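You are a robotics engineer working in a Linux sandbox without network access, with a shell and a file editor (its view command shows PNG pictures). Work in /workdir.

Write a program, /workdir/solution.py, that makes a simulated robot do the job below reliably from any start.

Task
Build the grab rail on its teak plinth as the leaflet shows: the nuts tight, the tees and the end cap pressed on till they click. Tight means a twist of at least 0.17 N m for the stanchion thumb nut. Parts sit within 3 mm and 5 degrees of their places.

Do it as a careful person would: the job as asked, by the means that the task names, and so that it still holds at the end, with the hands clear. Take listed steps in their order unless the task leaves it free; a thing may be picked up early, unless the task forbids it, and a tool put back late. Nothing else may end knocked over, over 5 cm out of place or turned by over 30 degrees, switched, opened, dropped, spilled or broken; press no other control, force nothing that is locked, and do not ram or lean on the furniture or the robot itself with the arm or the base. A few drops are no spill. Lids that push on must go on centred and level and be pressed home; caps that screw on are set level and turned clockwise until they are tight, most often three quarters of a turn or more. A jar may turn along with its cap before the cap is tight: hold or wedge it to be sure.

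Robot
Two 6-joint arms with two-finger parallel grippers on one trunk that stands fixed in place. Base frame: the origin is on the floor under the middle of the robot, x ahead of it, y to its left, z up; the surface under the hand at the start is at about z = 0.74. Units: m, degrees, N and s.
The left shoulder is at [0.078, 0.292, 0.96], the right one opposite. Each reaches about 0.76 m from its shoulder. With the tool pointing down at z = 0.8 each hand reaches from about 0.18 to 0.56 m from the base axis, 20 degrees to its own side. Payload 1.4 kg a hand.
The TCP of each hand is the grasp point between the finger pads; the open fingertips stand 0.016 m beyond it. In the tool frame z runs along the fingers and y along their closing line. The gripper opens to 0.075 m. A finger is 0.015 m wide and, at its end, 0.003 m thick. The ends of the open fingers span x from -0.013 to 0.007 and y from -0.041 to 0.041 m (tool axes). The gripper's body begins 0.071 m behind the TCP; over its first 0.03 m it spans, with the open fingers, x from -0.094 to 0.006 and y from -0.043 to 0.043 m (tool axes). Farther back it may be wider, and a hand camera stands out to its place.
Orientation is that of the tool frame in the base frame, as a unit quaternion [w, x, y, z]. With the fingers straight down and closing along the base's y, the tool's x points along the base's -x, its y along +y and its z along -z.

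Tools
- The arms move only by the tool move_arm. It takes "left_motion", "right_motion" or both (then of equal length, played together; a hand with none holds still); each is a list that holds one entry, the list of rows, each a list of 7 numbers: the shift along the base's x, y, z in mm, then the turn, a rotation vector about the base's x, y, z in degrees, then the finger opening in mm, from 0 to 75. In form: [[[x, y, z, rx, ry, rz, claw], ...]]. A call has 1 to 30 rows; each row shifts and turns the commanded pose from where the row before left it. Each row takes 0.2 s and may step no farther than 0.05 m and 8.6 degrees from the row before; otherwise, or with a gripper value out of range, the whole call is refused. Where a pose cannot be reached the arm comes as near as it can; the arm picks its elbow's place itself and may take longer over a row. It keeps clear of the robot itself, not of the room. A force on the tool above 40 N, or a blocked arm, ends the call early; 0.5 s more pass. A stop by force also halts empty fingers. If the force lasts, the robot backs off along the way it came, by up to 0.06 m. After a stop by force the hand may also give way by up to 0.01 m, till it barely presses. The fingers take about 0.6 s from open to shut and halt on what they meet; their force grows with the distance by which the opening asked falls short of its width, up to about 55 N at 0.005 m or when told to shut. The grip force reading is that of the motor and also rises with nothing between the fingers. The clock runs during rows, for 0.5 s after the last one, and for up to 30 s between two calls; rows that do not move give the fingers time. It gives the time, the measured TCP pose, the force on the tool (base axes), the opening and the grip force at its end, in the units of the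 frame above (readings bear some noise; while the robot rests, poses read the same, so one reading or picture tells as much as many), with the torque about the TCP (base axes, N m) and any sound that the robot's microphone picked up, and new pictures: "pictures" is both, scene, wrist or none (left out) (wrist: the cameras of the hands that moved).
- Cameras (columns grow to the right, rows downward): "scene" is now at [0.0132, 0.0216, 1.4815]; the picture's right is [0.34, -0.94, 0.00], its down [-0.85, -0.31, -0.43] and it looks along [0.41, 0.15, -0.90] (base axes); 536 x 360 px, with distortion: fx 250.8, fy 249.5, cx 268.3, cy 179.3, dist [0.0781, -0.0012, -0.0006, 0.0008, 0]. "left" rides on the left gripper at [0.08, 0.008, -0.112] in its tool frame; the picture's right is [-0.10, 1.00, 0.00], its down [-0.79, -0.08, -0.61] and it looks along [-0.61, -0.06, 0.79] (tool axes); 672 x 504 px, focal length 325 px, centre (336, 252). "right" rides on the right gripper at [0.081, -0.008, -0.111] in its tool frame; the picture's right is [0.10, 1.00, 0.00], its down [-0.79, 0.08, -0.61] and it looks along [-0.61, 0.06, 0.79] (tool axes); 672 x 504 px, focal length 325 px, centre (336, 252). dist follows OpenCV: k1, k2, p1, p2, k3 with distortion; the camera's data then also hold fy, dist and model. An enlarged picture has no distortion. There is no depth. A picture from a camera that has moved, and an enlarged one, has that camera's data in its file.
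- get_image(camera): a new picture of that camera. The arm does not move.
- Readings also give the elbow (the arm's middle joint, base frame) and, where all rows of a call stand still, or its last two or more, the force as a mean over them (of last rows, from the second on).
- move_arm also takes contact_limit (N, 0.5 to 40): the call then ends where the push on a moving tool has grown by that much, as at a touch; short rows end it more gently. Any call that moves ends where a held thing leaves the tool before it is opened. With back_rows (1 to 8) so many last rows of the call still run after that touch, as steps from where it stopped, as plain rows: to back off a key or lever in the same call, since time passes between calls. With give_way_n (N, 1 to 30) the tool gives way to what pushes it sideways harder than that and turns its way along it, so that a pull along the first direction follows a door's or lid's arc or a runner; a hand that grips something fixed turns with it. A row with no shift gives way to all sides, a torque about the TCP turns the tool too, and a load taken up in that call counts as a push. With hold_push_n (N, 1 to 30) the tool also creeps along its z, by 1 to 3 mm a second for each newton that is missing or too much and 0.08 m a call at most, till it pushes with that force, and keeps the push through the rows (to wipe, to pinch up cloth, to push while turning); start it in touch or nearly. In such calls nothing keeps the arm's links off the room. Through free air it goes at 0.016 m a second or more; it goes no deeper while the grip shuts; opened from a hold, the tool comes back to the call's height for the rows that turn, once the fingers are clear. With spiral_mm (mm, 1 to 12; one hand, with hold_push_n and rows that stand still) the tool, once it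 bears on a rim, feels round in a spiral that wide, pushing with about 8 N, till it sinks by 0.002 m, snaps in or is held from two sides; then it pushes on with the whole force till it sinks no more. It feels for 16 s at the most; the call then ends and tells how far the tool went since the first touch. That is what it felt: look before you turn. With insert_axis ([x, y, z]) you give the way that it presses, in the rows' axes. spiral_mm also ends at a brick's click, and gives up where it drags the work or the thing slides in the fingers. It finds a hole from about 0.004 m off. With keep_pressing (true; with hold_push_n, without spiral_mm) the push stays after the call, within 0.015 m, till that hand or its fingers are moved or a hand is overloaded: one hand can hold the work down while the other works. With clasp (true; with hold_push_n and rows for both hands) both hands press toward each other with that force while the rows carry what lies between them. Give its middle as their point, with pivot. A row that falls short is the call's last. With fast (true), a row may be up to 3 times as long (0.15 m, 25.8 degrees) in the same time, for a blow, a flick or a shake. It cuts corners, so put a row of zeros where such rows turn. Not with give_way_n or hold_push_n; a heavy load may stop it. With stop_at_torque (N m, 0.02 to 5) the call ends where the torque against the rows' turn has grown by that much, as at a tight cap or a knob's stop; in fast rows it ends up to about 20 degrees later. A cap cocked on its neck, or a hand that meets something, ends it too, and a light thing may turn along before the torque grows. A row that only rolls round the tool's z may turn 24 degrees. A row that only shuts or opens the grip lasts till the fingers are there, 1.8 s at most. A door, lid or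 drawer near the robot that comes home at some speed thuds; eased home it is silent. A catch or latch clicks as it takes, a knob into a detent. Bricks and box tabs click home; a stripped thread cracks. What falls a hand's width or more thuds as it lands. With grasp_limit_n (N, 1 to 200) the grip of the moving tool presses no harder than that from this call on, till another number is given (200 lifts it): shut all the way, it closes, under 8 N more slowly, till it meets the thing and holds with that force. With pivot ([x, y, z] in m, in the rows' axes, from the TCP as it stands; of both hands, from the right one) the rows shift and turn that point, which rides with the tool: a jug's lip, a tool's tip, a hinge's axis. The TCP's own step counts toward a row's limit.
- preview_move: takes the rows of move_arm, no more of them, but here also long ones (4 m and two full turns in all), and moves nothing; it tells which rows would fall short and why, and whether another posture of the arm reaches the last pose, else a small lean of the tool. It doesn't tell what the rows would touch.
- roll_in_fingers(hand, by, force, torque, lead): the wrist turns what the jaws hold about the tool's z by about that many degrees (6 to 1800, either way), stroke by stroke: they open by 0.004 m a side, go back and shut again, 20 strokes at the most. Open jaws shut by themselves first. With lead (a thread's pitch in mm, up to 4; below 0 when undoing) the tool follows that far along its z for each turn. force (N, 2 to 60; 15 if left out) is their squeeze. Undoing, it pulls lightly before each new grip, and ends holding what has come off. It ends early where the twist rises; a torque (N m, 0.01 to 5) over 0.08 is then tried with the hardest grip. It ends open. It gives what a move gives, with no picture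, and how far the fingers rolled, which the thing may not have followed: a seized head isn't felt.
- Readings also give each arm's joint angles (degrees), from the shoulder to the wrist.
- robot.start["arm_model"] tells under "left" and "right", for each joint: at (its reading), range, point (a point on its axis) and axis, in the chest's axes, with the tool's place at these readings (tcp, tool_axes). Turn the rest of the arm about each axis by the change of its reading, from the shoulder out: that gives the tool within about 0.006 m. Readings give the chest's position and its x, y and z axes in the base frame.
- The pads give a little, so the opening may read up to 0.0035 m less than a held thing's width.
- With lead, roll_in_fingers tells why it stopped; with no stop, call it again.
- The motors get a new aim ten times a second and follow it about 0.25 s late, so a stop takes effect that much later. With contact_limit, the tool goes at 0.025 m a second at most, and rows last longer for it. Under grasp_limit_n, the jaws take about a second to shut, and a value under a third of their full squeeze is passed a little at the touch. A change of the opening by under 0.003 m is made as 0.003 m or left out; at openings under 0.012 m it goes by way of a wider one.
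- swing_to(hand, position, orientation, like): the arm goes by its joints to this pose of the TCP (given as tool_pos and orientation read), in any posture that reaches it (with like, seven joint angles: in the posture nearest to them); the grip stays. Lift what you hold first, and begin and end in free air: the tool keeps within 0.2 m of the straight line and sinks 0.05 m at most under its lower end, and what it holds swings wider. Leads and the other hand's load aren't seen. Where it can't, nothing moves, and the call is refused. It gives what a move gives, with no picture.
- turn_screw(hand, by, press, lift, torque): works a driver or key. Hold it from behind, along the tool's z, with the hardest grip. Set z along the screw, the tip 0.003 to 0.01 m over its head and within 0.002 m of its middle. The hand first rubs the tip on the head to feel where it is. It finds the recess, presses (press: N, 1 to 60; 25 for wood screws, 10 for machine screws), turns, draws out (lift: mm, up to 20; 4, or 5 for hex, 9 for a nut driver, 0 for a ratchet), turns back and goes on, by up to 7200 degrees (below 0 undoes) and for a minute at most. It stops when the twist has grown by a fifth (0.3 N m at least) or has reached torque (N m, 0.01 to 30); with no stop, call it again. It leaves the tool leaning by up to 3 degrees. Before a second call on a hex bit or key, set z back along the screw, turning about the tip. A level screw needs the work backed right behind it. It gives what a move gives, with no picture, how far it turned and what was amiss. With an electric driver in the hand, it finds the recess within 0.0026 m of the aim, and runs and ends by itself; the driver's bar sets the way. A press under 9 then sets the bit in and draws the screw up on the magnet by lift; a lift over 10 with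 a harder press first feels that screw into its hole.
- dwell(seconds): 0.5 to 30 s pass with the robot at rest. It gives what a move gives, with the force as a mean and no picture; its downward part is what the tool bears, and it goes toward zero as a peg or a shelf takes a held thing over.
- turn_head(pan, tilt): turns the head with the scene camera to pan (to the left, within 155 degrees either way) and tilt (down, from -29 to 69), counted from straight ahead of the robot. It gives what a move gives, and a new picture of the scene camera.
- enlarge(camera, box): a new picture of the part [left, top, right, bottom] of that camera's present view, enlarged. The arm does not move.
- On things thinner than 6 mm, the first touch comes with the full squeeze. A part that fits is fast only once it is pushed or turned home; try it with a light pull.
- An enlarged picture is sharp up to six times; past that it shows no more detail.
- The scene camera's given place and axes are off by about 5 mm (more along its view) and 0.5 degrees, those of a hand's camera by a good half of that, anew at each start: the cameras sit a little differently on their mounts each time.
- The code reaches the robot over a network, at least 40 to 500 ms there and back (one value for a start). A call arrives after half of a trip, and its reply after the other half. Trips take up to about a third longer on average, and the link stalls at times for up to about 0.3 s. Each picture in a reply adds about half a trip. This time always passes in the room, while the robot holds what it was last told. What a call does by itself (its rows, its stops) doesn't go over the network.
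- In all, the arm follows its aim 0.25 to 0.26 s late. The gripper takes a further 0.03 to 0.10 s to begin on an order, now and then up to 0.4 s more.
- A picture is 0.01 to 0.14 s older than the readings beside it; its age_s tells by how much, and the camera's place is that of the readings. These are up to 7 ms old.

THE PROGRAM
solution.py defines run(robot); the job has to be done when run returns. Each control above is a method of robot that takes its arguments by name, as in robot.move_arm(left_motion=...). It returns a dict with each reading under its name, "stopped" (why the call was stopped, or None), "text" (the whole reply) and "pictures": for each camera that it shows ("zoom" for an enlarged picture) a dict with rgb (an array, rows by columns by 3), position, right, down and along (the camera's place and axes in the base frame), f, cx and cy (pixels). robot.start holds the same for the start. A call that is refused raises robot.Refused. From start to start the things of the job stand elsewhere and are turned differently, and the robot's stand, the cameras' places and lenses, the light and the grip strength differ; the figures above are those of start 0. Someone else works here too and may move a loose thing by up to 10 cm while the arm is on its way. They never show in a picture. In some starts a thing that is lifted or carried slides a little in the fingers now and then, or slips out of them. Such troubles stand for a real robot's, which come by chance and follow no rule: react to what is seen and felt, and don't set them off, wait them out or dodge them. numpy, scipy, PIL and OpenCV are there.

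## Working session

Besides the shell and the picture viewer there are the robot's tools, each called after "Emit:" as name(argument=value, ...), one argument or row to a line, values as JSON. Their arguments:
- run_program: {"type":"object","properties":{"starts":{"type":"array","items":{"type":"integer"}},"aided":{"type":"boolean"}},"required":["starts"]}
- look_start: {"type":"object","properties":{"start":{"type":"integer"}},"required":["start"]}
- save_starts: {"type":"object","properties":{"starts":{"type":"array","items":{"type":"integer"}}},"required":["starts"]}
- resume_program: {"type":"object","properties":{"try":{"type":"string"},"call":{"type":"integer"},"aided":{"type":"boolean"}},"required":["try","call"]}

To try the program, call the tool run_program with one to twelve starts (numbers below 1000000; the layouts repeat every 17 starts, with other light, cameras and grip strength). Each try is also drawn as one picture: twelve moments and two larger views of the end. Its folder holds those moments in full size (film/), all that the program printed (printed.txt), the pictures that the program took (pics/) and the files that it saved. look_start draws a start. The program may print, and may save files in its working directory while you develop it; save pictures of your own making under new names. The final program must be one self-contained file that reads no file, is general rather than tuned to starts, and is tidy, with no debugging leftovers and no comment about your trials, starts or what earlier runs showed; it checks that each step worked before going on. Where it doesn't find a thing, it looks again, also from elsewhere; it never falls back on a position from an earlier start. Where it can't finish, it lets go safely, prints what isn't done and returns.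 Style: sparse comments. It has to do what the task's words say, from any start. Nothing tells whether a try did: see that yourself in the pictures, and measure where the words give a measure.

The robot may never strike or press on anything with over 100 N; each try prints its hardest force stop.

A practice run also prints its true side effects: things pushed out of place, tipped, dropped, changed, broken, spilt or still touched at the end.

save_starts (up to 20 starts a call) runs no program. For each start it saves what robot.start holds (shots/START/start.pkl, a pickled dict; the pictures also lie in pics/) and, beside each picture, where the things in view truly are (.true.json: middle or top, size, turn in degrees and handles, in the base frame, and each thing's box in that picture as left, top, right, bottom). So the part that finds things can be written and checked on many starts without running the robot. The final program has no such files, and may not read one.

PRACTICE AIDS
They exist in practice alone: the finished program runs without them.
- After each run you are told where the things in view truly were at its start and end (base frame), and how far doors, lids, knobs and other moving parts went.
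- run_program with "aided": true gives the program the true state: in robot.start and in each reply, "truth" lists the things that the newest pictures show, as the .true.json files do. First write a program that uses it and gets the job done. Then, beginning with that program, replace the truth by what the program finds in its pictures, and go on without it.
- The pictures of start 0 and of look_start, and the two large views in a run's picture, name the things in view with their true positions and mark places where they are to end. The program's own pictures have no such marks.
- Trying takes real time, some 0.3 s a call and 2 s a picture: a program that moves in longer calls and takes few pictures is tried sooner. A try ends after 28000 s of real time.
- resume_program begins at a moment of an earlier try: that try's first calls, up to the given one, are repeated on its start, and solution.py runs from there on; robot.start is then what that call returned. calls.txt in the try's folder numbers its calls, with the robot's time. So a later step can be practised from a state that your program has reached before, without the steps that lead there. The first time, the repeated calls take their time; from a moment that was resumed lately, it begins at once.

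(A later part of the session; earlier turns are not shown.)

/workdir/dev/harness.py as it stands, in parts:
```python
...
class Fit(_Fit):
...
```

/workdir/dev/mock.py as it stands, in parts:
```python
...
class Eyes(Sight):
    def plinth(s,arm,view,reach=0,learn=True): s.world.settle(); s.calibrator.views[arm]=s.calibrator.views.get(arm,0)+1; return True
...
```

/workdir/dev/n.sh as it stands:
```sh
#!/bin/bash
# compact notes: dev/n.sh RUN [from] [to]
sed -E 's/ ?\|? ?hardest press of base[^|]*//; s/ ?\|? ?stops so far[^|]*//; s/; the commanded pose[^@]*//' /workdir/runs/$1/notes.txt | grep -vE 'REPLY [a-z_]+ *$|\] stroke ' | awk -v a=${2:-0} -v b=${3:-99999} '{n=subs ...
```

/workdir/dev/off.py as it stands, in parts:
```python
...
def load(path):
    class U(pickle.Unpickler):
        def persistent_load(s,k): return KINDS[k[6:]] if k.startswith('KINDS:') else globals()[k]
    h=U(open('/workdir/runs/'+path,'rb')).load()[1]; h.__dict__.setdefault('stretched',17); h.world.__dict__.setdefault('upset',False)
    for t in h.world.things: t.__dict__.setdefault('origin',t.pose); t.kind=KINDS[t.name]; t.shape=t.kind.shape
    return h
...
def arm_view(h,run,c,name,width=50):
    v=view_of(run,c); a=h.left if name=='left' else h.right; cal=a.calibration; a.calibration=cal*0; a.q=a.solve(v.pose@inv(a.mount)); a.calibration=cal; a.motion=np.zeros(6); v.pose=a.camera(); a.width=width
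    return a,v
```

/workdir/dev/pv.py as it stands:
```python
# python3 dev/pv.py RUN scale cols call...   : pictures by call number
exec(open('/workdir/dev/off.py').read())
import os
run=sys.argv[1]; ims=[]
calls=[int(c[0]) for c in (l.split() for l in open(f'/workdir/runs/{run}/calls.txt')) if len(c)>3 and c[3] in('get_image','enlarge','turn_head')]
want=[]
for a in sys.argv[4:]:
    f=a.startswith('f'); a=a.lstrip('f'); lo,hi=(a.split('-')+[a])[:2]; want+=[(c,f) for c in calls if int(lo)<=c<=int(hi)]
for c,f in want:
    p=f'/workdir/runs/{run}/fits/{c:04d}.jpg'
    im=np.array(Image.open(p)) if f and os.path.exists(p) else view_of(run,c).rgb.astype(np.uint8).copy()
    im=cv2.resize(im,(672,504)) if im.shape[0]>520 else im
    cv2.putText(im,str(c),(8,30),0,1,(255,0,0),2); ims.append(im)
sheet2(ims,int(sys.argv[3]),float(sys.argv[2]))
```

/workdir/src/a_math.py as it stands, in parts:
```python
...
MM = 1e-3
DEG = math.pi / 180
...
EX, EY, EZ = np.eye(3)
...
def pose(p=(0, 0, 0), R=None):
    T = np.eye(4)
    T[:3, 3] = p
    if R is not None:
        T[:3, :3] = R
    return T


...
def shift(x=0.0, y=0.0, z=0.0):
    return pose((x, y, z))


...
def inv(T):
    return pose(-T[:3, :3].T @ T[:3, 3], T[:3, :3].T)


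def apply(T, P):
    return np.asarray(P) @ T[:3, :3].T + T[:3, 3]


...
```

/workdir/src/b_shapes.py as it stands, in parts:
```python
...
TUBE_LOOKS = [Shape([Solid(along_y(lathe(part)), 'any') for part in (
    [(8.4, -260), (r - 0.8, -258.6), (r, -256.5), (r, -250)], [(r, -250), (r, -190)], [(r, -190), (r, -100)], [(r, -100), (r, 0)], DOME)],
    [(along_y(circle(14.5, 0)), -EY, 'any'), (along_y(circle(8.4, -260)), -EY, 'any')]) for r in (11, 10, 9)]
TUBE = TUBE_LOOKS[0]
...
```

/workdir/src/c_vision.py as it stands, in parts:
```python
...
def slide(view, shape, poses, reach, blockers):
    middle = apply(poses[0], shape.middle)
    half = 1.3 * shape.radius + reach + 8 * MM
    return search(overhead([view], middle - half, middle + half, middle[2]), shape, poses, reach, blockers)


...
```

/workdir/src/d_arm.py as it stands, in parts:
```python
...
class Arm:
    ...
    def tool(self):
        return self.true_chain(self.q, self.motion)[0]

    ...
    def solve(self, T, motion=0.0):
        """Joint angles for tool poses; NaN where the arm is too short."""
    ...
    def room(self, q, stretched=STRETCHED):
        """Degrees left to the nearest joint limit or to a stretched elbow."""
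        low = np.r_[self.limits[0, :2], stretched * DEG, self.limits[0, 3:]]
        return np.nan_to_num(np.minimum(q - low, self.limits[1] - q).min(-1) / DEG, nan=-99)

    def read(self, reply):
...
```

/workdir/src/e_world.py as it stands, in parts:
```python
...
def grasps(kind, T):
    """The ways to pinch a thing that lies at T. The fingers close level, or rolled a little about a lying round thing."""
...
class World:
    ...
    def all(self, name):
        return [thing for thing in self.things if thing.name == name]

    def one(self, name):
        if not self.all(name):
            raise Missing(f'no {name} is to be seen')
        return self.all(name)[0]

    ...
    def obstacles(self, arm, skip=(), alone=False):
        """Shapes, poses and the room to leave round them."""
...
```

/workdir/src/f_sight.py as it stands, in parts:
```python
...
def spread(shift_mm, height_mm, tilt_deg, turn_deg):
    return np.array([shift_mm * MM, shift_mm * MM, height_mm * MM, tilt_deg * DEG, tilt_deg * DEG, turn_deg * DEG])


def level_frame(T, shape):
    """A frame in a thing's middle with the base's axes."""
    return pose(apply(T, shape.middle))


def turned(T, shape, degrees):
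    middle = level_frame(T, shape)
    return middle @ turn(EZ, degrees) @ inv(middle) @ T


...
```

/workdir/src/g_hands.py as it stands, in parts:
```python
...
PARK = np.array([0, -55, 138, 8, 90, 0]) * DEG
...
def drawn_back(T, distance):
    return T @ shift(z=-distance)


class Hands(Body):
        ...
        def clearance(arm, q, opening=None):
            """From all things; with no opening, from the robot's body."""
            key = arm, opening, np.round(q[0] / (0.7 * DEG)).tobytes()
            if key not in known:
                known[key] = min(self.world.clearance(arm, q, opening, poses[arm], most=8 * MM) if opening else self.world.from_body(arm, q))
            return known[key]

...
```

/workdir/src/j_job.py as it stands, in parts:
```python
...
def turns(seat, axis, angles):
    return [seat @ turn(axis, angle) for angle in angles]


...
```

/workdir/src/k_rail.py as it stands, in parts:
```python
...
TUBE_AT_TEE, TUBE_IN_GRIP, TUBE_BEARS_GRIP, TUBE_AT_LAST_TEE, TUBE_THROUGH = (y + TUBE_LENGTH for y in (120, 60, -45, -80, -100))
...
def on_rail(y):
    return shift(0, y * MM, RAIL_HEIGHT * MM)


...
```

```bash
cd /workdir && cat > dev/p1.py <<'E'
exec(open('/workdir/dev/off.py').read())
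np.set_printoptions(precision=1,suppress=True,linewidth=200)
h=load(sys.argv[1]); w=h.world
thing=w.one('tube'); arm=h.left
if sys.argv[2:]: thing.pose=shift(float(sys.argv[2])*MM)@thing.pose
obs=w.obstacles(arm,[thing],alone=True); names=['plate','mast','stair']+[t.name for t in w.things if t is not thing]+['clutter']*9
seats=[w.plinth.pose@s for s in turns(on_rail(TUBE_AT_TEE), EY, range(-40, 41, 10))]
lift=w.plinth.pose[:3,1]*28*MM
out=[]
def worst(q,op):
    c=[(w.clearance(arm,q,op,[o],most=20*MM).min()/MM,names[k]) for k,o in enumerate(obs)]; return min(c)
for g in grasps(thing.kind,thing.pose):
    T=thing.pose@g.tool
    q=arm.solve(np.stack([shift(z=4*MM)@T,drawn_back(T,g.over+14*MM),shift(z=22*MM)@T]))
    if arm.room(q).min()<2: continue
    c=w.clearance(arm,q,g.width+8,obs,most=8*MM).min()/MM
    if c<-3: continue
    for S in seats:
        E=S@g.tool
        if E[2,2]>-math.cos(42*DEG): continue
        p=arm.solve(np.stack([shift(z=4*MM)@E,drawn_back(E,30*MM),shift(*lift)@E]))
        if arm.room(p).min()>1:
            d=w.clearance(arm,p,g.width+8,obs,most=8*MM).min()/MM
            out.append((min(c,d,arm.room(p).min()-2.5),c,d,arm.room(q).min(),arm.room(p).min(),g,q,p))
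out.sort(key=lambda o:-o[0]); print(len(out))
for o in out[:14]: print(np.array(o[:5]),o[5].tool[:3,3]/MM,o[6][0]/DEG,o[7][0]/DEG,worst(o[6],30),worst(o[7],30))
E
python3 dev/p1.py 076_start310/ck_12.pkl; grep -n "pick tube\|fit tube" runs/076_start310/all.txt | head -12
```

```text
3062
[ 8.   8.   8.  45.  13.2] [  -1.3 -111.2    7.1] [ 33.3  39.9 103.8  35.1 103.  -53.8] [ -3.8 -23.7 161.4  13.6  98.2 -90.5] (np.float64(8.082444574761317), 'plinth') (np.float64(20.0), 'cap')
[ 8.   8.   8.  45.  19.4] [  -1.3 -111.2    7.1] [ 33.3  39.9 103.8  35.1 103.  -53.8] [ -3.6 -15.8 152.1  25.   98.4 -90.4] (np.float64(8.082444574761317), 'plinth') (np.float64(20.0), 'cap')
[ 8.   8.   8.  45.  20.2] [  -1.3 -111.2    7.1] [ 33.3  39.9 103.8  35.1 103.  -53.8] [ -3.5  -7.3 142.9  35.8  98.6 -90.3] (np.float64(8.082444574761317), 'plinth') (np.float64(20.0), 'cap')
[ 8.  8.  8. 45. 21.] [  -1.3 -111.2    7.1] [ 33.3  39.9 103.8  35.1 103.  -53.8] [ -3.4   1.5 133.7  46.3  98.8 -90.2] (np.float64(8.082444574761317), 'plinth') (np.float64(20.0), 'cap')
[ 8.   8.   8.  45.  21.9] [  -1.3 -111.2    7.1] [ 33.3  39.9 103.8  35.1 103.  -53.8] [ -3.3  10.4 124.6  56.8  98.9 -90.1] (np.float64(8.082444574761317), 'plinth') (np.float64(20.0), 'cap')
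[ 8.  8.  8. 45. 15.] [  -1.3 -111.2    7.1] [ 33.3  39.9 103.8  35.1 103.  -53.8] [ -3.2  19.4 115.7  66.9  99.  -90. ] (np.float64(8.082444574761317), 'plinth') (np.float64(20.0), 'cap')
[ 8.   8.   8.  49.5 14.1] [  -1.2 -110.5    7. ] [ 31.6  37.  107.6  30.9  98.8 -56.1] [ -9.1 -25.4 160.9  15.6  90.5 -95.2] (np.float64(8.250405086560331), 'plinth') (np.float64(20.0), 'cap')
[ 8.   8.   8.  49.5 15.2] [  -1.2 -110.5    7. ] [ 31.6  37.  107.6  30.9  98.8 -56.1] [ -8.2 -17.  151.6  26.6  91.9 -94.7] (np.float64(8.250405086560331), 'plinth') (np.float64(20.0), 'cap')
[ 8.   8.   8.  49.5 16.4] [  -1.2 -110.5    7. ] [ 31.6  37.  107.6  30.9  98.8 -56.1] [ -7.4  -8.2 142.2  37.2  93.  -94.2] (np.float64(8.250405086560331), 'plinth') (np.float64(20.0), 'cap')
[ 8.   8.   8.  49.5 17.7] [  -1.2 -110.5    7. ] [ 31.6  37.  107.6  30.9  98.8 -56.1] [ -6.8   0.9 132.9  47.6  93.8 -93.7] (np.float64(8.250405086560331), 'plinth') (np.float64(20.0), 'cap')
[ 8.   8.   8.  49.5 19. ] [  -1.2 -110.5    7. ] [ 31.6  37.  107.6  30.9  98.8 -56.1] [ -6.4  10.  123.7  58.   94.5 -93.2] (np.float64(8.250405086560331), 'plinth') (np.float64(20.0), 'cap')
[ 8.   8.   8.  49.5 13.9] [  -1.2 -110.5    7. ] [ 31.6  37.  107.6  30.9  98.8 -56.1] [ -6.   19.2 114.5  68.1  95.  -92.7] (np.float64(8.250405086560331), 'plinth') (np.float64(20.0), 'cap')
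[ 8.   8.   8.  53.6 10.9] [  -1.2 -109.9    6.9] [ 29.7  34.5 111.1  27.   94.3 -58.4] [-12.9 -17.3 150.6  28.6  85.4 -99.2] (np.float64(8.683715619388424), 'plinth') (np.float64(20.0), 'cap')
[ 8.   8.   8.  53.6 12.6] [  -1.2 -109.9    6.9] [ 29.7  34.5 111.1  27.   94.3 -58.4] [-11.5  -8.3 141.2  38.9  87.3 -98.2] (np.float64(8.683715619388424), 'plinth') (np.float64(20.0), 'cap')
8:[12 15s]    fit tube share 0.25 n 24 [0.7 0.1 0.4] [-0.   0.   0.9]
9:[12 15s]    fit tube share 0.31 n 31 [-0.8  1.4 -1. ] [-0.  -0.   0.8]
10:[12 15s]    fit tube share 0.19 n 19 [ 0.8 -0.6  0.5] [0. 0. 0.]
11:[12 15s]    fit tube share 0.29 n 35 [ 0.5 -1.9  0.6] [0.  0.  0.4]
12:[12 15s]    fit tube share 0.27 n 38 [-0.8 -0.1 -0.2] [-0.  0. -0.]
13:[12 15s]    fit tube share 0.31 n 36 [ 1.5 -0.5  1.1] [-0.   0.   0.7]
14:[12 15s]    fit tube share 0.71 n 87 [ 0.1 -1.2 -0.5] [-0.  0.  0.]
15:[12 15s]    fit tube share 0.71 n 87 [ 0.1 -1.2 -0.5] [-0.   0.  -0.6]
16:[12 15s]    fit tube share 0.47 n 58 [ 0.  -1.1 -0.6] [-0.   0.   0.1]
17:[12 15s]    fit tube share 0.46 n 51 [ 0.4 -1.  -2.5] [-0.   0.  -0.3]
18:[12 15s]    fit tube share 0.40 n 45 [ 0.3 -1.8 -0.9] [-0.   0.   0.5]
19:[12 15s]    fit tube share 0.61 n 68 [ 0.  -1.3 -0.3] [-0. -0. -1.]
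```

```bash
cd /workdir && grep -h "^\[71[5-7] \|^\[7\(29\|30\) \|^\[74[3-5] " runs/076_start310/all.txt | cut -c1-150; python3 dev/pv.py 076_start310 0.8 2 f717 f730 f743 f745
```

```text
[715 1472s]    travel right None [ 0.2 -0.3 -0.1  0.4  0.2 -0.1] [  0. -55. 138.   8.  90.   0.]
[716 1476s]    travel left None [ 0.2 -0.2  0.2  0.1  0.   0.1] [ 30.1  34.7  88.1  61.2  93.3 -57.4]
[717 1476s]    fit tube share 0.43 n 45 [-0.7 -0.6  0.2] [-0.  -0.  -0.7]
[717 1476s]    fit tube share 0.52 n 54 [-1.  -1.6  0.2] [-0.  -0.  -0.1]
[717 1476s]    fit tube share 0.41 n 40 [ 0.  -0.6  0.1] [-0.  -0.   0.4]
[717 1476s]    fit share 0.64 n 68 [-0.1 -1.6 -0.1] [-0.1 -0.  -1. ]
[717 1476s]    fit share 0.43 n 45 [-0. -0.  0.] [-0.  -0.  -0.2]
[717 1476s]    fit share 0.57 n 58 [-1.  -1.1  0.4] [-0.   0.  -1.2]
[717 1476s]    fit share 0.62 n 64 [-0.   0.4  0. ] [0. 0. 1.]
[717 1476s]    fit share 0.48 n 50 [-1.2  0.5 -0.1] [ 0.   0.  -0.1]
[717 1476s]    fit share 0.51 n 53 [-1.  -0.3 -0. ] [-0. -0.  0.]
[717 1476s]    ways tube [0.64]
[717 1476s] TROUBLE thread_tube Failed no way to take the tube to its place @ thread_tube>start_tube>bring>fetch>plan 
[729 1521s]    travel left None [ 0.1 -0.2  0.3  0.1  0.1 -0.2] [ 30.1  34.6  88.3  61.2  93.3 -57.5]
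[730 1521s]    fit tube share 0.42 n 44 [-1.3  0.6  0.1] [ 0.   0.  -0.8]
[730 1521s]    fit tube share 0.45 n 48 [ 1.   1.  -0.1] [0.  0.  0.3]
[730 1521s]    fit tube share 0.42 n 41 [-0.5 -0.8  0.1] [-0.  -0.   0.1]
[730 1521s]    fit share 0.41 n 43 [-0.6  0.2  0.1] [ 0.   0.  -0.4]
[730 1521s]    fit share 0.68 n 73 [-0.5 -1.5  0. ] [-0. -0. -1.]
[730 1521s]    fit share 0.57 n 59 [-1.3 -0.9  0.3] [-0.   0.  -1.1]
[730 1521s]    fit share 0.67 n 69 [-0.5  0.4  0.1] [0. 0. 1.]
[730 1521s]    fit share 0.63 n 65 [ 0.6 -0.2  0.1] [-0.  0. -0.]
[730 1521s]    fit share 0.46 n 48 [-1.1 -0.  -0.1] [-0.  -0.   0.3]
[730 1521s]    ways tube [0.68]
[730 1521s] TROUBLE thread_tube Failed no way to take the tube to its place @ thread_tube>start_tube>bring>fetch>plan 
[743 1566s]    fit tube share 0.48 n 51 [-1.2  0.  -0. ] [ 0.   0.  -1.2]
[743 1566s]    fit tube share 0.59 n 62 [ 0.8 -1.2  0.3] [-0.  -0.  -1.1]
[743 1566s]    fit tube share 0.40 n 39 [-0.1 -0.6  0. ] [-0.  -0.   0.4]
[743 1566s]    fit share 0.37 n 40 [0.  0.3 0. ] [ 0.   0.  -0.3]
[743 1566s]    fit share 0.81 n 84 [-0.   2.3  0.5] [ 0.1  0.  -0.6]
[743 1566s]    fit share 0.56 n 57 [-0.8 -0.6  0.1] [-0.  0. -1.]
[743 1566s]    fit share 0.56 n 59 [-0.9 -1.2  0.1] [-0.   0.  -1.1]
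[743 1566s]    fit share 0.67 n 70 [-0.2 -1.2  0.3] [-0.  -0.  -1.1]
[743 1566s]    fit share 0.52 n 54 [-1.3 -0.6  0.1] [-0.  -0.  -0.4]
[743 1566s]    ways tube [0.81]
[744 1572s]    run 1 [-0.  -0.1  0.5] [-4. -9. 28. 30. 10. 11.]
[745 1572s]    fit tube share 0.34 n 33 [-1.  -0.1  0.1] [-0.  -0.   1.2]
[745 1572s]    fit tube share 0.78 n 75 [-0.6 -0.1  1.2] [ 0.1 -0.  -1.5]
[745 1572s]    fit tube share 0.86 n 78 [ 2.2 -0.1  0.9] [-0.  -0.   0.6]
[745 1572s]    fit share 0.43 n 43 [ 0.  -0.   0.3] [ 0.  -0.   0.8]
[745 1572s]    fit share 0.63 n 59 [ 0.9 -0.   0.3] [ 0.1 -0.  -0.3]
[745 1572s]    fit share 0.81 n 77 [ 1.3 -0.2  1.8] [ 0.1 -0.   0.3]
[745 1572s]    fit share 0.59 n 56 [ 0.   0.  -0.2] [-0.   0.  -0.9]
[745 1572s]    fit share 0.60 n 58 [ 1.   0.  -0.1] [-0.  0.  0.]
[745 1572s]    fit share 0.78 n 75 [-0.  -0.1  0.6] [ 0.  -0.   0.3]
[745 1572s]    ways tube [0.86]
```

View /workdir/pics/m.png

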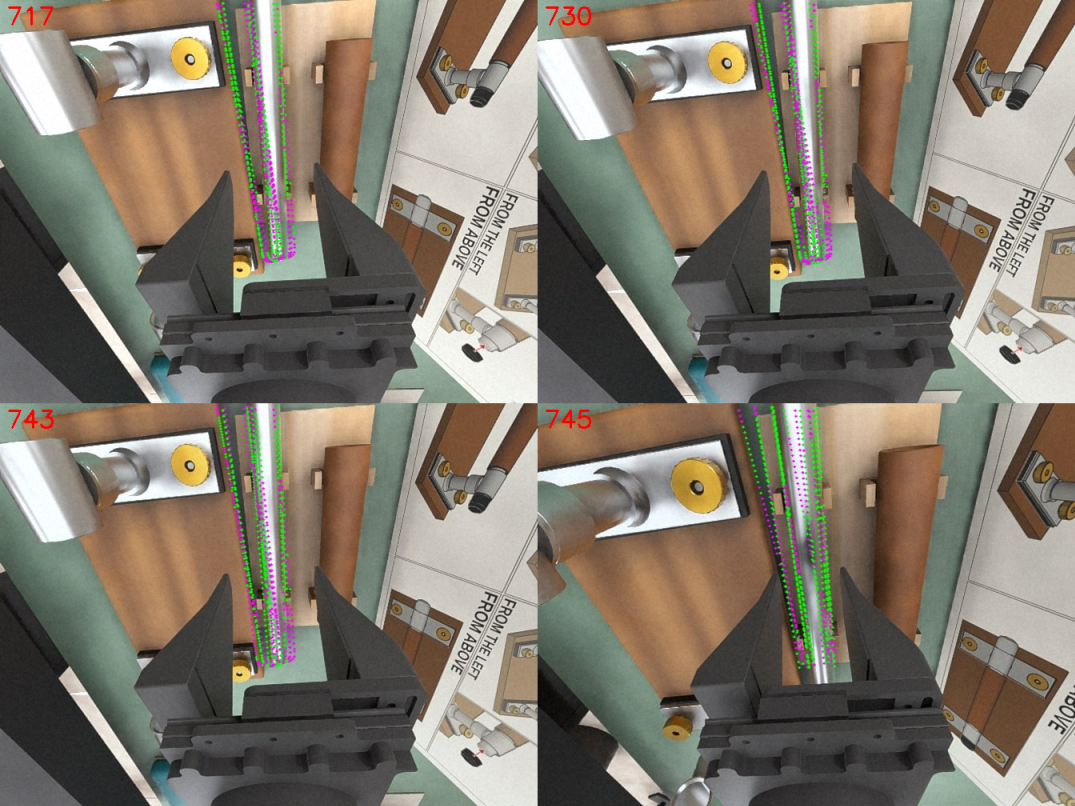

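```bash
cd /workdir && sed -n 50,200p dev/off.py; cat src/c_vision.py
```

```text
    files=sorted((f.split('/')[-1][:-4] for f in glob.glob(f'/workdir/runs/{run}/pics/*.png')),key=lambda f:int(f.split('_')[0]))
    return files[len(files)-len(calls)+calls.index(call)]
def view_of(run,call):
    pic=pic_of(run,call); j=json.load(open(f'/workdir/runs/{run}/pics/{pic}.json')); j['rgb']=np.array(Image.open(f'/workdir/runs/{run}/pics/{pic}.png').convert('RGB')); return View(j)
def crop(v,box,s,fits=()):
    im=cv2.resize(v.rgb.astype(np.uint8)[box[1]:box[3],box[0]:box[2]],None,fx=s,fy=s,interpolation=cv2.INTER_CUBIC)
    for fit in fits:
        uv=v.project(apply(fit.seen,fit.points)); e=fit.errors(fit.x)
        for p,ee,ww in zip(uv,e,fit.weight):
            cv2.circle(im,tuple((((p-box[:2]+.5)*s-.5)*16).astype(int)),28,(0,255,0) if ww>.3 and abs(ee)<2*fit.scale else (255,0,255),-1,cv2.LINE_AA,4)
    return im
def sheet2(ims,cols,scale=1):
    h=max(i.shape[0] for i in ims); w=max(i.shape[1] for i in ims); S=np.zeros((h*-(-len(ims)//cols),w*cols,3),np.uint8)
    for k,i in enumerate(ims): S[k//cols*h:k//cols*h+i.shape[0],k%cols*w:k%cols*w+i.shape[1]]=i
    Image.fromarray(cv2.resize(S,None,fx=scale,fy=scale,interpolation=cv2.INTER_AREA)).save('/workdir/pics/m.png')
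def arm_view(h,run,c,name,width=50):
    v=view_of(run,c); a=h.left if name=='left' else h.right; cal=a.calibration; a.calibration=cal*0; a.q=a.solve(v.pose@inv(a.mount)); a.calibration=cal; a.motion=np.zeros(6); v.pose=a.camera(); a.width=width
    return a,v


# ---------------------------------------------------------------- pictures

class View:
    """A picture without distortion, and its camera's pose."""

    def __init__(self, picture):
        self.rgb = np.asarray(picture['rgb'], np.float32)
        self.f, self.centre = picture['f'], np.array([picture['cx'], picture['cy']], float)
        axes = np.array([picture['right'], picture['down'], picture['along']], float).T
        self.pose = pose(picture['position'], Rotation.from_matrix(axes).as_matrix())
        self.size = np.array(self.rgb.shape[1::-1])

    def project(self, P):
        return P[..., :2] / np.maximum(P[..., 2:], 1e-3) * self.f + self.centre

    def inside(self, uv, margin):
        return np.all((uv >= margin) & (uv <= self.size - 1 - margin), axis=-1)

    def sample(self, uv):
        uv = uv.astype(np.float32)
        return cv2.remap(self.rgb, uv[..., 0], uv[..., 1], cv2.INTER_LINEAR, borderMode=cv2.BORDER_REPLICATE)


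def overhead(views, low, high, height):
    """What cameras in one place see of a level plane, as one picture from above with a pixel per mm."""
    x, y = np.meshgrid(np.arange(low[0], high[0], MM), np.arange(high[1], low[1], -MM))
    P = np.stack([x, y, np.full(x.shape, height)], -1)
    rgb, best = np.zeros(P.shape, np.float32), np.full(x.shape, -np.inf)
    for view in views:
        uv = view.project(apply(inv(view.pose), P))
        inset = np.minimum(uv, view.size - 1 - uv).min(-1)
        rgb[inset > best] = view.sample(uv)[inset > best]
        best = np.maximum(best, inset)
    eye = views[0].pose[:3, 3]
    top = View(dict(rgb=rgb, position=eye, right=EX, down=-EY, along=-EZ, f=(eye[2] - height) / MM,
                    cx=(eye[0] - low[0]) / MM, cy=(high[1] - eye[1]) / MM))
    top.places, top.valid = P, best > 0
    return top


def may_hide(front, front_radius, back, back_radius):
    along = np.clip(front @ back / (back @ back), 0, 1)
    return norm(front - along * back) < front_radius + along * back_radius + 5 * MM


def outline(shape, T, view, blockers, spacing):
    """Visible edge points of a shape posed at T in the camera: places, image normals, looks."""
    eye = inv(T)[:3, 3]
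    chains = []
    for solid in shape.solids:
        P = apply(T, solid.points)
        if solid.look and P[:, 2].min() > 5 * MM:
            hull = cv2.convexHull(view.project(P).astype(np.float32), returnPoints=False)[:, 0]
            chains.append((solid.points[hull], solid.look, solid))
    for points, normal, look in shape.rims:
        if normal @ (eye - points[0]) > 0.25 * norm(eye - points[0]) and apply(T, points)[:, 2].min() > 5 * MM:
            chains.append((points, look, None))
    sight = apply(T, shape.middle)
    blockers = [(other, B, margin) for other, B, margin in blockers if may_hide(apply(B, other.middle), other.radius, sight, shape.radius)]
    places, normals, looks = [np.zeros((0, 3))], [np.zeros((0, 2))], []
    for points, look, owner in chains:
        points = np.vstack([points, points[:1]])
        P = apply(T, points)
        uv = view.project(P)
        step = np.diff(uv, axis=0)
        length = np.hypot(*step.T) + 1e-9
        run = np.r_[0, np.cumsum(length)]
        at = np.arange(spacing / 2, run[-1], min(spacing, run[-1] / 24))
        i = np.searchsorted(run, at) - 1
        s = (at - run[i]) / length[i]
        s = s / P[i + 1, 2] / (s / P[i + 1, 2] + (1 - s) / P[i, 2])
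        place = points[i] + s[:, None] * (points[i + 1] - points[i])
        side = np.sign(np.sum(uv[:-1, 0] * uv[1:, 1] - uv[1:, 0] * uv[:-1, 1]))
        normal = side * np.c_[step[i, 1], -step[i, 0]] / length[i, None]
        seen = view.inside(view.project(apply(T, place)), 3)
        place, normal = place[seen], normal[seen]
        seen = np.ones(len(place), bool)
        for other in shape.solids:
            if other is not owner:
                seen &= ~other.hides(eye, place, 0.3 * MM if owner else min(0, other.distance(points).max()) - 0.3 * MM)
        for other, B, margin in blockers:
            to_other = inv(B) @ T
            for solid in other.solids:
                seen &= ~solid.hides(apply(to_other, eye), apply(to_other, place), margin)
        places.append(place[seen])
        normals.append(normal[seen])
        looks += [look] * int(seen.sum())
    return np.vstack(places), np.vstack(normals), np.array(looks)


def edge_strength(colours, step, look):
    """How much a step in colour, from inside outward, looks like an edge with this look."""
    red, green, blue = np.moveaxis(step / (colours + 12), -1, 0)
    if look == 'warm':
        return 1.6 * (green - red)
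    if look == 'gold':
        return blue - 0.6 * red - 0.4 * green
    if look == 'stud':
        return red - blue
    if look == 'dark':
        return step[..., 1] / 90
    return np.sqrt(np.mean(step ** 2, -1) / (0.5 * colours.mean(-1) + 80) ** 2 + 4 * (red - green) ** 2)


def search(top, shape, poses, reach, blockers=()):
    """Slides a shape's outline over an overhead picture; gives (score, shifted pose) for each pose."""
    reach, play = round(reach / MM), 2 + 2 * (shape.radius > 0.1)
    colours = cv2.GaussianBlur(top.rgb, (0, 0), 0.8)
    dy, dx = np.gradient(colours, axis=(0, 1))
    to_camera = inv(top.pose)
    blockers = [(other, to_camera @ B, margin) for other, B, margin in blockers]

    @functools.cache
    def response(look, direction):
        c, s = math.cos(direction * math.pi / 8), math.sin(direction * math.pi / 8)
        strength = edge_strength(colours, c * dx + s * dy, look) - 0.8 * np.abs(edge_strength(colours, c * dy - s * dx, look))
        strength = np.tanh(np.maximum(strength, 0) / 0.05).astype(np.float32) * top.valid
        return np.pad(cv2.blur(cv2.dilate(strength, np.ones((play, play))), (2, 2), anchor=(0, 0)), reach)

    found = []
    for T in poses:
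        P, normals, looks = outline(shape, to_camera @ T, top, blockers, 3 + shape.radius / (25 * MM))
        uv = np.round(top.project(apply(to_camera @ T, P))).astype(int)
        directions = np.round(np.arctan2(normals[:, 1], normals[:, 0]) * 8 / math.pi).astype(int)
        score = np.zeros((2 * reach + 1,) * 2, np.float32)
        for (u, v), look, direction in zip(uv, looks, directions):
            score += response(look, direction % (8 if look == 'any' else 16))[v:v + 2 * reach + 1, u:u + 2 * reach + 1]
        v, u = np.unravel_index(score.argmax(), score.shape)
        found.append((score[v, u] / (len(uv) + 5), shift((u - reach) * MM, (reach - v) * MM) @ T))
    return sorted(found, key=lambda item: -item[0])


def slide(view, shape, poses, reach, blockers):
    middle = apply(poses[0], shape.middle)
    half = 1.3 * shape.radius + reach + 8 * MM
    return search(overhead([view], middle - half, middle + half, middle[2]), shape, poses, reach, blockers)


def find_edges(view, uv, normals, looks, reach):
    """Distance along each normal to the best edge within reach, and its weight."""
    pitch = max(1.0, reach / 14)
    along = np.arange(-math.ceil(reach / pitch) - 3, math.ceil(reach / pitch) + 4) * pitch
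    lines = uv[:, None] + along[None, :, None] * normals[:, None]
    across = normals[:, None, ::-1] * (1, -1) * pitch
    colours = sum(view.sample(lines + k * across) for k in (-2, -1, 0, 1, 2)) / 5
    colours = cv2.GaussianBlur(colours, (5, 1), 0.8)
    strength = np.zeros(colours.shape[:2])
    for look in set(looks):
        strength[looks == look] = edge_strength(colours[looks == look], np.gradient(colours[looks == look], axis=1), look)
    middle = strength[:, 1:-1]
    peak = (middle >= strength[:, :-2]) & (middle > strength[:, 2:]) & (np.abs(along[1:-1]) <= reach + 0.5)
    score = np.where(peak, np.sqrt(np.maximum(middle, 0)), 0) * np.exp(-0.5 * (along[1:-1] / reach) ** 2)
    best, rows = score.argmax(1) + 1, np.arange(len(uv))
    a, b, c = (strength[rows, best + k] for k in (-1, 0, 1))
    offset = along[best] + pitch * np.clip(0.5 * (a - c) / np.minimum(a - 2 * b + c, -1e-9), -0.5, 0.5)
    return offset, np.clip(b / 0.04 - 0.25, 0, 1) * (score.max(1) > 0)


class Fit:
    """Shifts and turns a frame, within given spreads, until its shapes' outlines lie on a picture's edges.

    parts: (shape, pose in the frame). blockers: (shape, pose, margin) of what may hide them."""

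    def __init__(self, view, frame, parts, spread, reaches, blockers=()):
        self.view, self.first, self.parts, self.spread = view, inv(view.pose) @ frame, parts, np.asarray(spread, float)
        self.blockers = [(shape, inv(view.pose) @ T, margin) for shape, T, margin in blockers]
        self.x = np.zeros(6)
        for reach in reaches:
            self.match(reach * MM)
            self.solve()
        self.seen = self.first @ twist(self.x)
        self.pose = view.pose @ self.seen

    def match(self, reach):
        frame, found = self.first @ twist(self.x), []
        for k, (shape, T) in enumerate(self.parts):
            others = [(other, frame @ B, -0.5 * MM) for i, (other, B) in enumerate(self.parts) if i != k]
            P, normals, looks = outline(shape, frame @ T, self.view, self.blockers + others, 3 + shape.radius / (35 * MM))
            found.append((apply(T, P), normals, looks))
        self.points, self.normals, looks = (np.concatenate(item) for item in zip(*found))
        self.target, self.weight, self.scale = np.zeros(0), np.zeros(0), 1.0
        if len(looks):
            seen = apply(frame, self.points)
            pixels = max(2.2, reach * self.view.f / np.median(seen[:, 2]))
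            uv = self.view.project(seen)
            offset, self.weight = find_edges(self.view, uv, self.normals, looks, pixels)
            self.target, self.scale = np.sum(uv * self.normals, 1) + offset, max(0.6, pixels / 4)

    def errors(self, x):
        return np.sum(self.view.project(apply(self.first @ twist(x), self.points)) * self.normals, 1) - self.target

    def solve(self):
        error = self.errors(self.x)
        J = np.array([(self.errors(self.x + d) - error) / 1e-3 for d in np.diag(self.spread * 1e-3)]).T
        step = np.zeros(6)
        for loose in (3, 2, 1.4, 1, 1, 1):
            # Neighbouring edge points err together, so each counts as a part of one measurement.
            w = 0.25 * self.weight / (1 + ((error + J @ step) / (self.scale * loose)) ** 2) ** 2 / self.scale ** 2
            H = J.T @ (J * w[:, None]) + np.eye(6)
            step = -np.linalg.solve(H, J.T @ (w * error) + self.x / self.spread)
        self.x = self.x + step * self.spread
        self.covariance = np.linalg.inv(H) * np.outer(self.spread, self.spread)
        self.count = float(np.sum(self.weight * (np.abs(error + J @ step) < 2 * self.scale)))
        self.share = self.count / (len(error) + 5)
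```

```bash
cd /workdir && cat > dev/p2.py <<'E'
# tube candidates in approach views: python3 dev/p2.py RUN...
exec(open('/workdir/dev/off.py').read())
import re
np.set_printoptions(precision=1,suppress=True,linewidth=200)
for run in sys.argv[1:]:
    try: h=load(run+'/ck_12.pkl')
    except Exception: continue
    w=h.world; thing=w.one('tube'); first=thing.pose.copy()
    calls=[int(m) for m in re.findall(r'\[(\d+) \d+s\]    ways tube',open(f'/workdir/runs/{run}/all.txt').read())]
    for c in calls[:5]:
        for a in h.arms: a.q=PARK.copy()
        a,v=arm_view(h,run,c,'left'); thing.pose=first; shape=TUBE
        step=min(10, 2.5 * MM / shape.radius / DEG); count=int(20/step)
        poses=[turned(thing.pose, shape, step * k) for k in sorted(range(-count, count + 1), key=abs)]
        blockers=h.sight.blockers([thing]); out=[]
        for shape in TUBE_LOOKS:
            for _,T in slide(v,shape,poses,22*MM,blockers)[:2]+[(0,poses[0])]:
                frame=level_frame(T,shape); fit=Fit(v,frame,[(shape,inv(frame)@T)],spread(4,1.5,.4,6),(3,2,1.2,.8,.5),blockers)
                P=fit.pose@inv(frame)@T; e=apply(inv(first)@P,[(0,-.05,0),(0,-.2,0)])[:,0]/MM
                out.append((fit.share,e))
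        print(run,c,' '.join('%.2f(%.0f,%.0f)'%(s,*e) for s,e in sorted(out,key=lambda o:-o[0])[:6]))
E
python3 dev/p2.py $(cd runs; ls -d 076_* 068_*)
```

```text
068_start202 583 0.86(-2,2) 0.84(-1,3) 0.84(-1,3) 0.84(-1,3) 0.79(1,3) 0.76(1,3)
068_start202 585 0.87(-1,2) 0.86(-2,2) 0.63(-0,2) 0.55(-2,2) 0.52(-1,3) 0.44(1,18)
068_start208 675 0.90(-6,-12) 0.81(-8,-14) 0.67(-6,-13) 0.61(-8,-13) 0.58(-5,-13) 0.36(-10,-33)
068_start208 677 0.90(-6,-12) 0.89(-6,-12) 0.79(-8,-14) 0.79(-8,-14) 0.40(-9,-13) 0.31(-17,-15)
068_start208 679 0.62(-26,-22) 0.42(1,-1) 0.37(-0,1) 0.37(-1,4) 0.30(-24,-8) 0.29(-24,-13)
068_start210 725 0.86(-6,-2) 0.82(-8,-4) 0.70(-4,-1) 0.59(-4,-0) 0.55(-5,-4) 0.48(-1,-1)
068_start210 727 0.89(-4,0) 0.82(-3,2) 0.66(-7,-2) 0.58(-13,-5) 0.54(-2,3) 0.48(-6,-2)
068_start211 533 0.79(-1,-1) 0.76(0,0) 0.76(0,0) 0.75(-1,-1) 0.71(-2,-3) 0.66(-3,-3)
068_start211 535 0.86(-1,-1) 0.74(-1,-1) 0.69(1,1) 0.68(-3,-2) 0.68(-3,-3) 0.67(-2,-2)
068_start212 533 0.82(4,-1) 0.74(3,-2) 0.67(2,-1) 0.58(1,0) 0.57(1,-0) 0.53(3,1)
068_start212 535 0.71(5,-0) 0.40(1,1) 0.39(-0,1) 0.38(1,2) 0.34(5,14) 0.29(-22,-0)
068_start215 721 0.81(-5,-6) 0.75(-4,-3) 0.74(-6,-8) 0.72(-6,-8) 0.69(-4,-1) 0.56(-6,-7)
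068_start215 723 0.83(-4,-3) 0.83(-4,-4) 0.74(-5,-6) 0.68(-5,-5) 0.67(-6,-8) 0.59(-3,1)
068_start216 570 0.79(2,-3) 0.79(2,-3) 0.78(2,-3) 0.65(1,-4) 0.58(3,-3) 0.54(1,-4)
068_start216 572 0.67(2,-3) 0.65(2,-2) 0.63(2,-3) 0.51(1,-4) 0.49(5,15) 0.48(5,15)
076_start206 674 0.83(1,-4) 0.76(0,-4) 0.63(-3,-7) 0.58(-1,-5) 0.55(-5,-9) 0.49(-14,-13)
076_start206 676 0.93(1,-4) 0.81(1,-3) 0.77(-0,-5) 0.70(1,-4) 0.60(-1,-5) 0.37(-7,-39)
076_start209 710 0.78(1,-0) 0.77(1,-0) 0.76(2,1) 0.72(2,1) 0.71(3,3) 0.69(3,3)
076_start209 712 0.78(2,1) 0.69(1,0) 0.64(4,4) 0.42(-1,-1) 0.41(5,18) 0.39(7,19)
076_start213 701 0.85(-1,-0) 0.66(-0,-0) 0.64(-5,-2) 0.60(-5,-2) 0.46(-0,1) 0.43(-23,-6)
076_start213 703 0.91(-1,1) 0.63(-0,3) 0.56(-0,2) 0.29(-24,-1) 0.28(-23,4) 0.27(-20,18)
076_start214 615 0.83(2,7) 0.82(2,7) 0.68(1,6) 0.68(1,6) 0.45(-1,8) 0.39(-11,4)
076_start214 617 0.88(1,5) 0.85(0,5) 0.85(1,5) 0.81(2,7) 0.81(2,7) 0.74(3,7)
076_start310 717 0.64(-17,-16) 0.57(-17,-22) 0.57(0,-3) 0.56(-15,-15) 0.53(-1,-1) 0.42(-1,0)
076_start310 730 0.68(-17,-17) 0.67(-18,-18) 0.58(-0,-3) 0.46(0,-2) 0.45(1,-1) 0.44(-19,-12)
076_start310 743 0.71(1,-4) 0.69(-18,-18) 0.68(-17,-17) 0.58(-0,-3) 0.43(-19,-16) 0.42(-20,-11)
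076_start310 745 0.61(1,-1) 0.58(-1,-2) 0.52(0,-3) 0.42(-5,-33) 0.38(-13,10) 0.36(-13,10)
076_start311 573 0.83(2,2) 0.83(2,2) 0.83(2,2) 0.82(4,4) 0.74(4,4) 0.65(-0,0)
076_start311 575 0.92(2,2) 0.91(3,2) 0.91(2,2) 0.70(4,5) 0.67(2,1) 0.64(1,1)
076_start312 683 0.89(-4,-2) 0.88(-4,-2) 0.83(-5,-3) 0.75(-6,-4) 0.75(-6,-4) 0.62(-1,-0)
076_start312 685 0.74(-5,-2) 0.72(-4,-1) 0.71(-5,-2) 0.59(-1,2) 0.52(-2,1) 0.40(-0,-3)
076_start313 550 0.71(-2,-1) 0.69(-2,-1) 0.69(-1,-0) 0.68(-3,-2) 0.61(-5,-2) 0.59(-5,-2)
076_start313 552 0.65(-1,-1) 0.54(-4,-2) 0.52(-4,-2) 0.52(-1,0) 0.49(-0,-1) 0.48(-0,-1)
076_start314 508 0.85(3,-1) 0.79(3,-0) 0.77(2,-2) 0.74(0,-4) 0.59(4,-0) 0.54(1,0)
076_start314 510 0.83(3,-1) 0.75(3,1) 0.75(3,1) 0.57(1,2) 0.40(1,-0) 0.39(0,1)
076_start315 780 0.82(-4,-3) 0.59(-1,-3) 0.47(-2,-1) 0.45(1,-2) 0.42(-19,-8) 0.41(-24,-10)
076_start315 782 0.80(-1,-0) 0.47(-0,1) 0.46(0,1) 0.36(-22,-16) 0.33(-15,13) 0.31(-9,15)
076_start316 530 0.85(2,10) 0.77(1,8) 0.73(-0,7) 0.71(1,9) 0.51(3,9) 0.39(1,3)
076_start316 532 0.90(1,8) 0.90(1,8) 0.81(2,9) 0.51(-8,-2) 0.50(0,10) 0.46(-0,2)
```

```bash
cd /workdir && W=200 dev/n.sh 076_start316 765 835 | cut -c1-200; sed -n '/^80[0-6] /p' runs/076_start316/moves.txt | cut -c1-200; echo; W=200 dev/n.sh 076_start312 795 825 | cut -c1-200;  sed -n '/^81[5-9] \|^82[0-2] /p' runs/076_start312/moves.txt | cut -c1-200
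```

```text
[769 1513s] line_up 0 [  2.6 -23.6  -2.1] [ 0.5 -0.7  0.3]
[772 1516s] line_up 1 [ -0.2 -20.2  -0.6] [ 0.3  0.2 -0. ]
[774 1518s] ENTRY cap 17 12.9 [-3.3 -5.1  2.9]
[776 1525s] WIGGLE 7.1 [-5.5 -2.5  1.7]
[778 1529s] press 0.25 [(array([-1.9, -8.2, -2.3]), array([-5.2,  3.4,  1.3,  0.2,  0.6,  0.8])), (array([-1.3,  5.2, -0.4]), array([ 0.4,  0.5, -0.8,  0.2,  0.1,  0.3]))] 
[779 1530s] press 0.38 [(array([ -1.4, -13.1,  -1.9]), array([-5.9,  4.4,  1.5, -0.2,  0.8,  0.6])), (array([ 2.7, 10.7,  0.3]), array([ 0.8, -1.1, -1.3, -0.2, -0.1,  0.3]))] 
[780 1532s] REPLY move_arm heard: snap @ 
[780 1532s] press 0.50 [(array([ -0.9, -16.3,  -2.2]), array([-6.2,  5.9,  2. , -0.5,  0.9,  0.6])), (array([ 0.7, 15.2, -0.5]), array([-0.1, -2.9, -1.3, -0.5,  0.1,  0.2]))] heard: snap
[783 1537s] CHECKPOINT 14 783
[786 1542s] grip ends [-80.   71.8] 0.37 0.01
[793 1558s] nudge [ 1.   1.7 -0.3] [-4.5 -4.6  0.2]
[794 1559s] nudge [-0.2 -0.4 -0.4] [-3.1 -3.4  0.1]
[799 1567s] grip ends [-75.2  76.5] 0.37 0.01
[800 1570s] shove 111 119.6 [ 3.3  8.8 -1.5  0.4 -0.   0.4] [ 3.7  1.4 -1.1] [1.1 1.4 2.6]
[807 1580s] grip ends [-74.5  77.5] 0.37 0.01
[807 1580s] RESULT 1.5 [  -0.2 -120.1  111.5]
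[807 1580s] TROUBLE finish Failed the tube and its cap are not home @ finish 
[816 1585s] survey [('plinth', 393, 136, 766), ('leaflet', 795, 73, 872), ('rest', 569, 146, 755)] [267.2 500.7]
[816 1585s] retake [-0.  8.  3.] [ 0.  0. -1.] [-0. -1. -0.] 120.0
[824 1607s] shove 116 119.4 [-1.3  3.4 -1.1  0.2  0.   0.2] [-3.8  2.4 -1. ] [-0.1 -0.3  1.8]
[825 1609s] shove 106 118.0 [-1.2 11.9 -1.3  2.3  0.   0.1] [-3.6  5.2  0.1] [0.8 0.2 0.8]
[826 1610s] shove 116 122.1 [-0.9  6.  -1.5  1.9  0.   0.1] [-4.4 -1.  -0.2] [ 1.1 -0.1  1.4]
[828 1611s] grip ends [-75.2  76.5] 0.37 0.01
[829 1614s] shove 111 120.6 [-0.7  9.5 -1.4  1.8  0.   0.1] [-3.5  4.1  0.5] [ 0.2 -0.5  2.3]
[834 1622s] grip ends [-75.2  76.5] 0.37 0.01
[834 1622s] RESULT 0.625 [  -0.3 -122.9  111.1]
[834 1622s] CHECKPOINT 15 834
[834 1622s] END [('teak plinth', [0.394, 0.134, 0.763], -92.0), ('stanchion pad', [0.397, 0.233, 0.767], -92.0), ('rail stanchion', [0.397, 0.234, 0.804], -92.0), ('stanchion pad', [0.391, 0.034, 0.76
800 l [-2.4, 15.9, 0.0, 114.8, 43.6, 88.5, 85.4] [0.3992, 0.2663, 0.8614] [3.7, 1.4, -1.1] 0.0281 ROWS 4 
801 l [-2.5, 15.6, 0.0, 115.3, 43.7, 87.1, 85.4] [0.3957, 0.2624, 0.8616] [-0.4, -0.3, -0.6] 0.0382 ROWS 1 
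802 l [-4.6, 12.2, 0.0, 110.1, 53.1, 86.6, 83.6] [0.3923, 0.2727, 0.9005] [-0.2, -0.4, -2.5] 0.0382 ROWS 4 
803 l [-3.6, -54.6, 0.0, 136.7, 9.6, 86.7, -0.2] [0.3379, 0.3084, 1.1552] [0.2, 0.4, 2.4] 0.0382 ROWS 19 
804 l [-3.6, -54.5, 0.0, 136.6, 9.6, 86.8, -0.1] [0.3382, 0.3085, 1.1551] [-0.4, 0.0, 0.0] 0.0382 ROWS 0 
805 l [0.8, -55.4, 0.0, 137.5, 8.8, 91.2, 0.2] [0.3367, 0.2998, 1.1555] [1.4, 1.6, 2.0] 0.0382 ROWS 2 

[795 1653s] press 0.25 [(array([-0.3, -9.9, -1.9]), array([-3.1, -0.2,  0.6, -0.1,  0.3,  0.4])), (array([ 4.3,  6.5, -1.8]), array([ 1.9, -2.4, -0.6,  0.8, -0.3, -0.6]))] 
[796 1655s] press 0.38 [(array([  0.5, -13.6,  -0.9]), array([-3.6,  0.6,  0.7, -0.2,  0.4,  0.4])), (array([ 0.8, 13. , -2.8]), array([ 1.3, -3. , -0.4,  0.7, -0.1, -0.5]))] 
[797 1657s] press 0.50 [(array([ -1.7, -16.2,  -2.9]), array([-4. ,  1.3,  0.9, -0.4,  0.3,  0.8])), (array([ 2. , 15.1, -2.4]), array([ 1.2, -3.7,  0.4,  0.5, -0.2, -0.5]))] 
[798 1658s] REPLY move_arm heard: snap @ 
[798 1658s] press 0.62 [(array([  0.4, -19.5,  -3.3]), array([-4.2,  2.2,  1.2, -0.6,  0.2,  0.9])), (array([ 2.9, 19.5, -3.6]), array([ 1.5, -4.6,  1.2,  0.4, -0.4, -0.6]))] heard: snap
[801 1663s] CHECKPOINT 14 801
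[804 1669s] grip ends [-77.8  74.5] 0.32 -0.02
[811 1687s] nudge [-0.6  0.7 -0.8] [-3.2 -2.6  0.8]
[812 1689s] nudge [-0.4 -0.1 -0.4] [-1.5 -2.8 -0.5]
[817 1697s] grip ends [-76.5  75.5] 0.32 -0.02
[818 1700s] shove 111 119.6 [ 1.3  8.4 -1.   1.8  0.1  0.1] [1.3 4.8 1.3] [0.8 1.8 1.8]
[823 1710s] grip ends [-78.8  73.8] 0.33 -0.01
[823 1710s] RESULT -2.5 [   0.2 -125.4  112.1]
[823 1710s] TROUBLE finish Failed the grip has slid off the middle @ finish 
815 r [-0.8, -54.9, 0.0, 137.7, 8.2, 89.5, -0.1] [0.3389, -0.3026, 1.1536] [0.3, 1.6, 2.1] 0.0414 ROWS 17 
818 l [16.0, -0.9, 0.0, 133.2, 45.6, 90.5, 104.0] [0.2956, 0.1895, 0.8633] [1.3, 4.8, 1.3] 0.0281 ROWS 4 
819 l [16.3, -0.9, 0.0, 133.2, 45.4, 88.7, 104.3] [0.2944, 0.1828, 0.8648] [0.0, 0.8, 0.5] 0.0382 ROWS 1 
820 l [16.5, -5.1, 0.0, 127.5, 55.4, 88.7, 104.4] [0.2922, 0.1828, 0.9037] [-0.5, 1.0, -2.9] 0.0382 ROWS 4 
821 l [-0.2, -55.6, 0.0, 137.7, 8.9, 90.3, 0.0] [0.3359, 0.3022, 1.1546] [1.1, -1.9, 2.9] 0.0382 ROWS 21 
```

```bash
cd /workdir && W=200 dev/n.sh 076_start209 735 790 | cut -c1-200; echo; W=200 dev/n.sh 076_start214 655 700 | cut -c1-200
```

```text
[740 1542s] pick grip [-0.4  1.4  1. ] [0.4 0.  1.4] [ 29.8  34.7 112.5  24.8  91.2  -1.7]
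[746 1552s] line_up 0 [-0.4 -2.3 36.1 -0.2 -2.3 36. ] [ 0.1 -0.5  0.1]
[748 1554s] line_up 1 [-0.1  1.  39.4 -0.3  1.  39.9] [-0.2 -0.3 -0.1]
[753 1561s] grip (0, 0, 0) [ 1.1 -1.2  2.6  1.4 -1.2  2.8] [-1.4 -2.1 -0.7]
[756 1566s] grip (0, 0, 0) [-0.3 -4.1 -1.4  1.  -4.1 -3.8] [-3.9 -7.9 -0.9]
[759 1571s] grip (0, 0, 0) [ 0.1 -2.  -6.3 -0.4 -2.1 -7.2] [-3.  -6.1 -1.1]
[762 1575s] grip (0, 0, 0) [-0.4 -3.  -5.4  1.6 -3.  -9.3] [1.4 2.9 0.4]
[765 1580s] grip (0, 0, 0) [-1.  -3.3 -6.9 -0.5 -3.3 -9.9] [-1.9 -2.5 -0.5]
[765 1580s] TROUBLE hold_grip Failed the grip does not go between the tees @ hold_grip>steady_grip 
[774 1588s] survey [('plinth', 419, 152, 766), ('leaflet', 771, 123, 872), ('rest', 618, 157, 755), ('cap', 627, 2, 753)] [268.2 505.7]
[777 1604s] REPLY move_arm stopped in row 10 (right hand): the force on the tool changed by as much as was asked@ 
[788 1612s] survey [('plinth', 419, 148, 766), ('leaflet', 770, 120, 872), ('grip', 384, -117, 756), ('rest', 572, 150, 755), ('cap', 627, -2, 753)] [269.2 500.7]

[655 1424s] pick grip [-2.3  0.1 -1.7] [-5.  -2.2  2.2] [ 22.8  50.5  83.7  41.9  81.5 -43.5]
[656 1427s] pick again [-0.9  0.7 -1.3] [-0.9 -1.2  0.3]
[662 1436s] line_up 0 [ 1.6 -1.  37.   0.8 -1.  37.7] [-0.3 -0.6 -0.3]
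[664 1439s] line_up 1 [ 0.4 -0.4 37.1  0.9 -0.4 37.6] [-0.2 -0.   0.2]
[669 1446s] grip (0, 0, 0) [ 0.1 -1.3 -1.5 -0.3 -1.3 -2.2] [2.8 5.5 0.1]
[672 1450s] grip (0, 0, 0) [ 1.  -3.8 -1.3  1.5 -3.8 -1.5] [-1.8 -3.  -0.3]
[675 1455s] grip (0, 0, 0) [ 0.3 -4.2 -0.9  0.4 -4.2 -1.7] [1.8 3.1 0.6]
[678 1458s] grip (0, 0, 0) [ 2.  -5.2  1.5  2.5 -5.2  1.4] [-1.8 -4.1 -1.8]
[681 1462s] grip (0, 0, 0) [ 3.  -5.2  1.7  4.1 -5.2 -0.5] [0.3 1.4 0.1]
[681 1462s] TROUBLE hold_grip Failed the grip does not go between the tees @ hold_grip>steady_grip 
[690 1470s] survey [('plinth', 396, 138, 766), ('leaflet', 791, 69, 872), ('cap', 599, -97, 755)] [267.2 504.7]
[693 1488s] REPLY move_arm stopped in row 10 (right hand): the force on the tool changed by as much as was asked@ 
```

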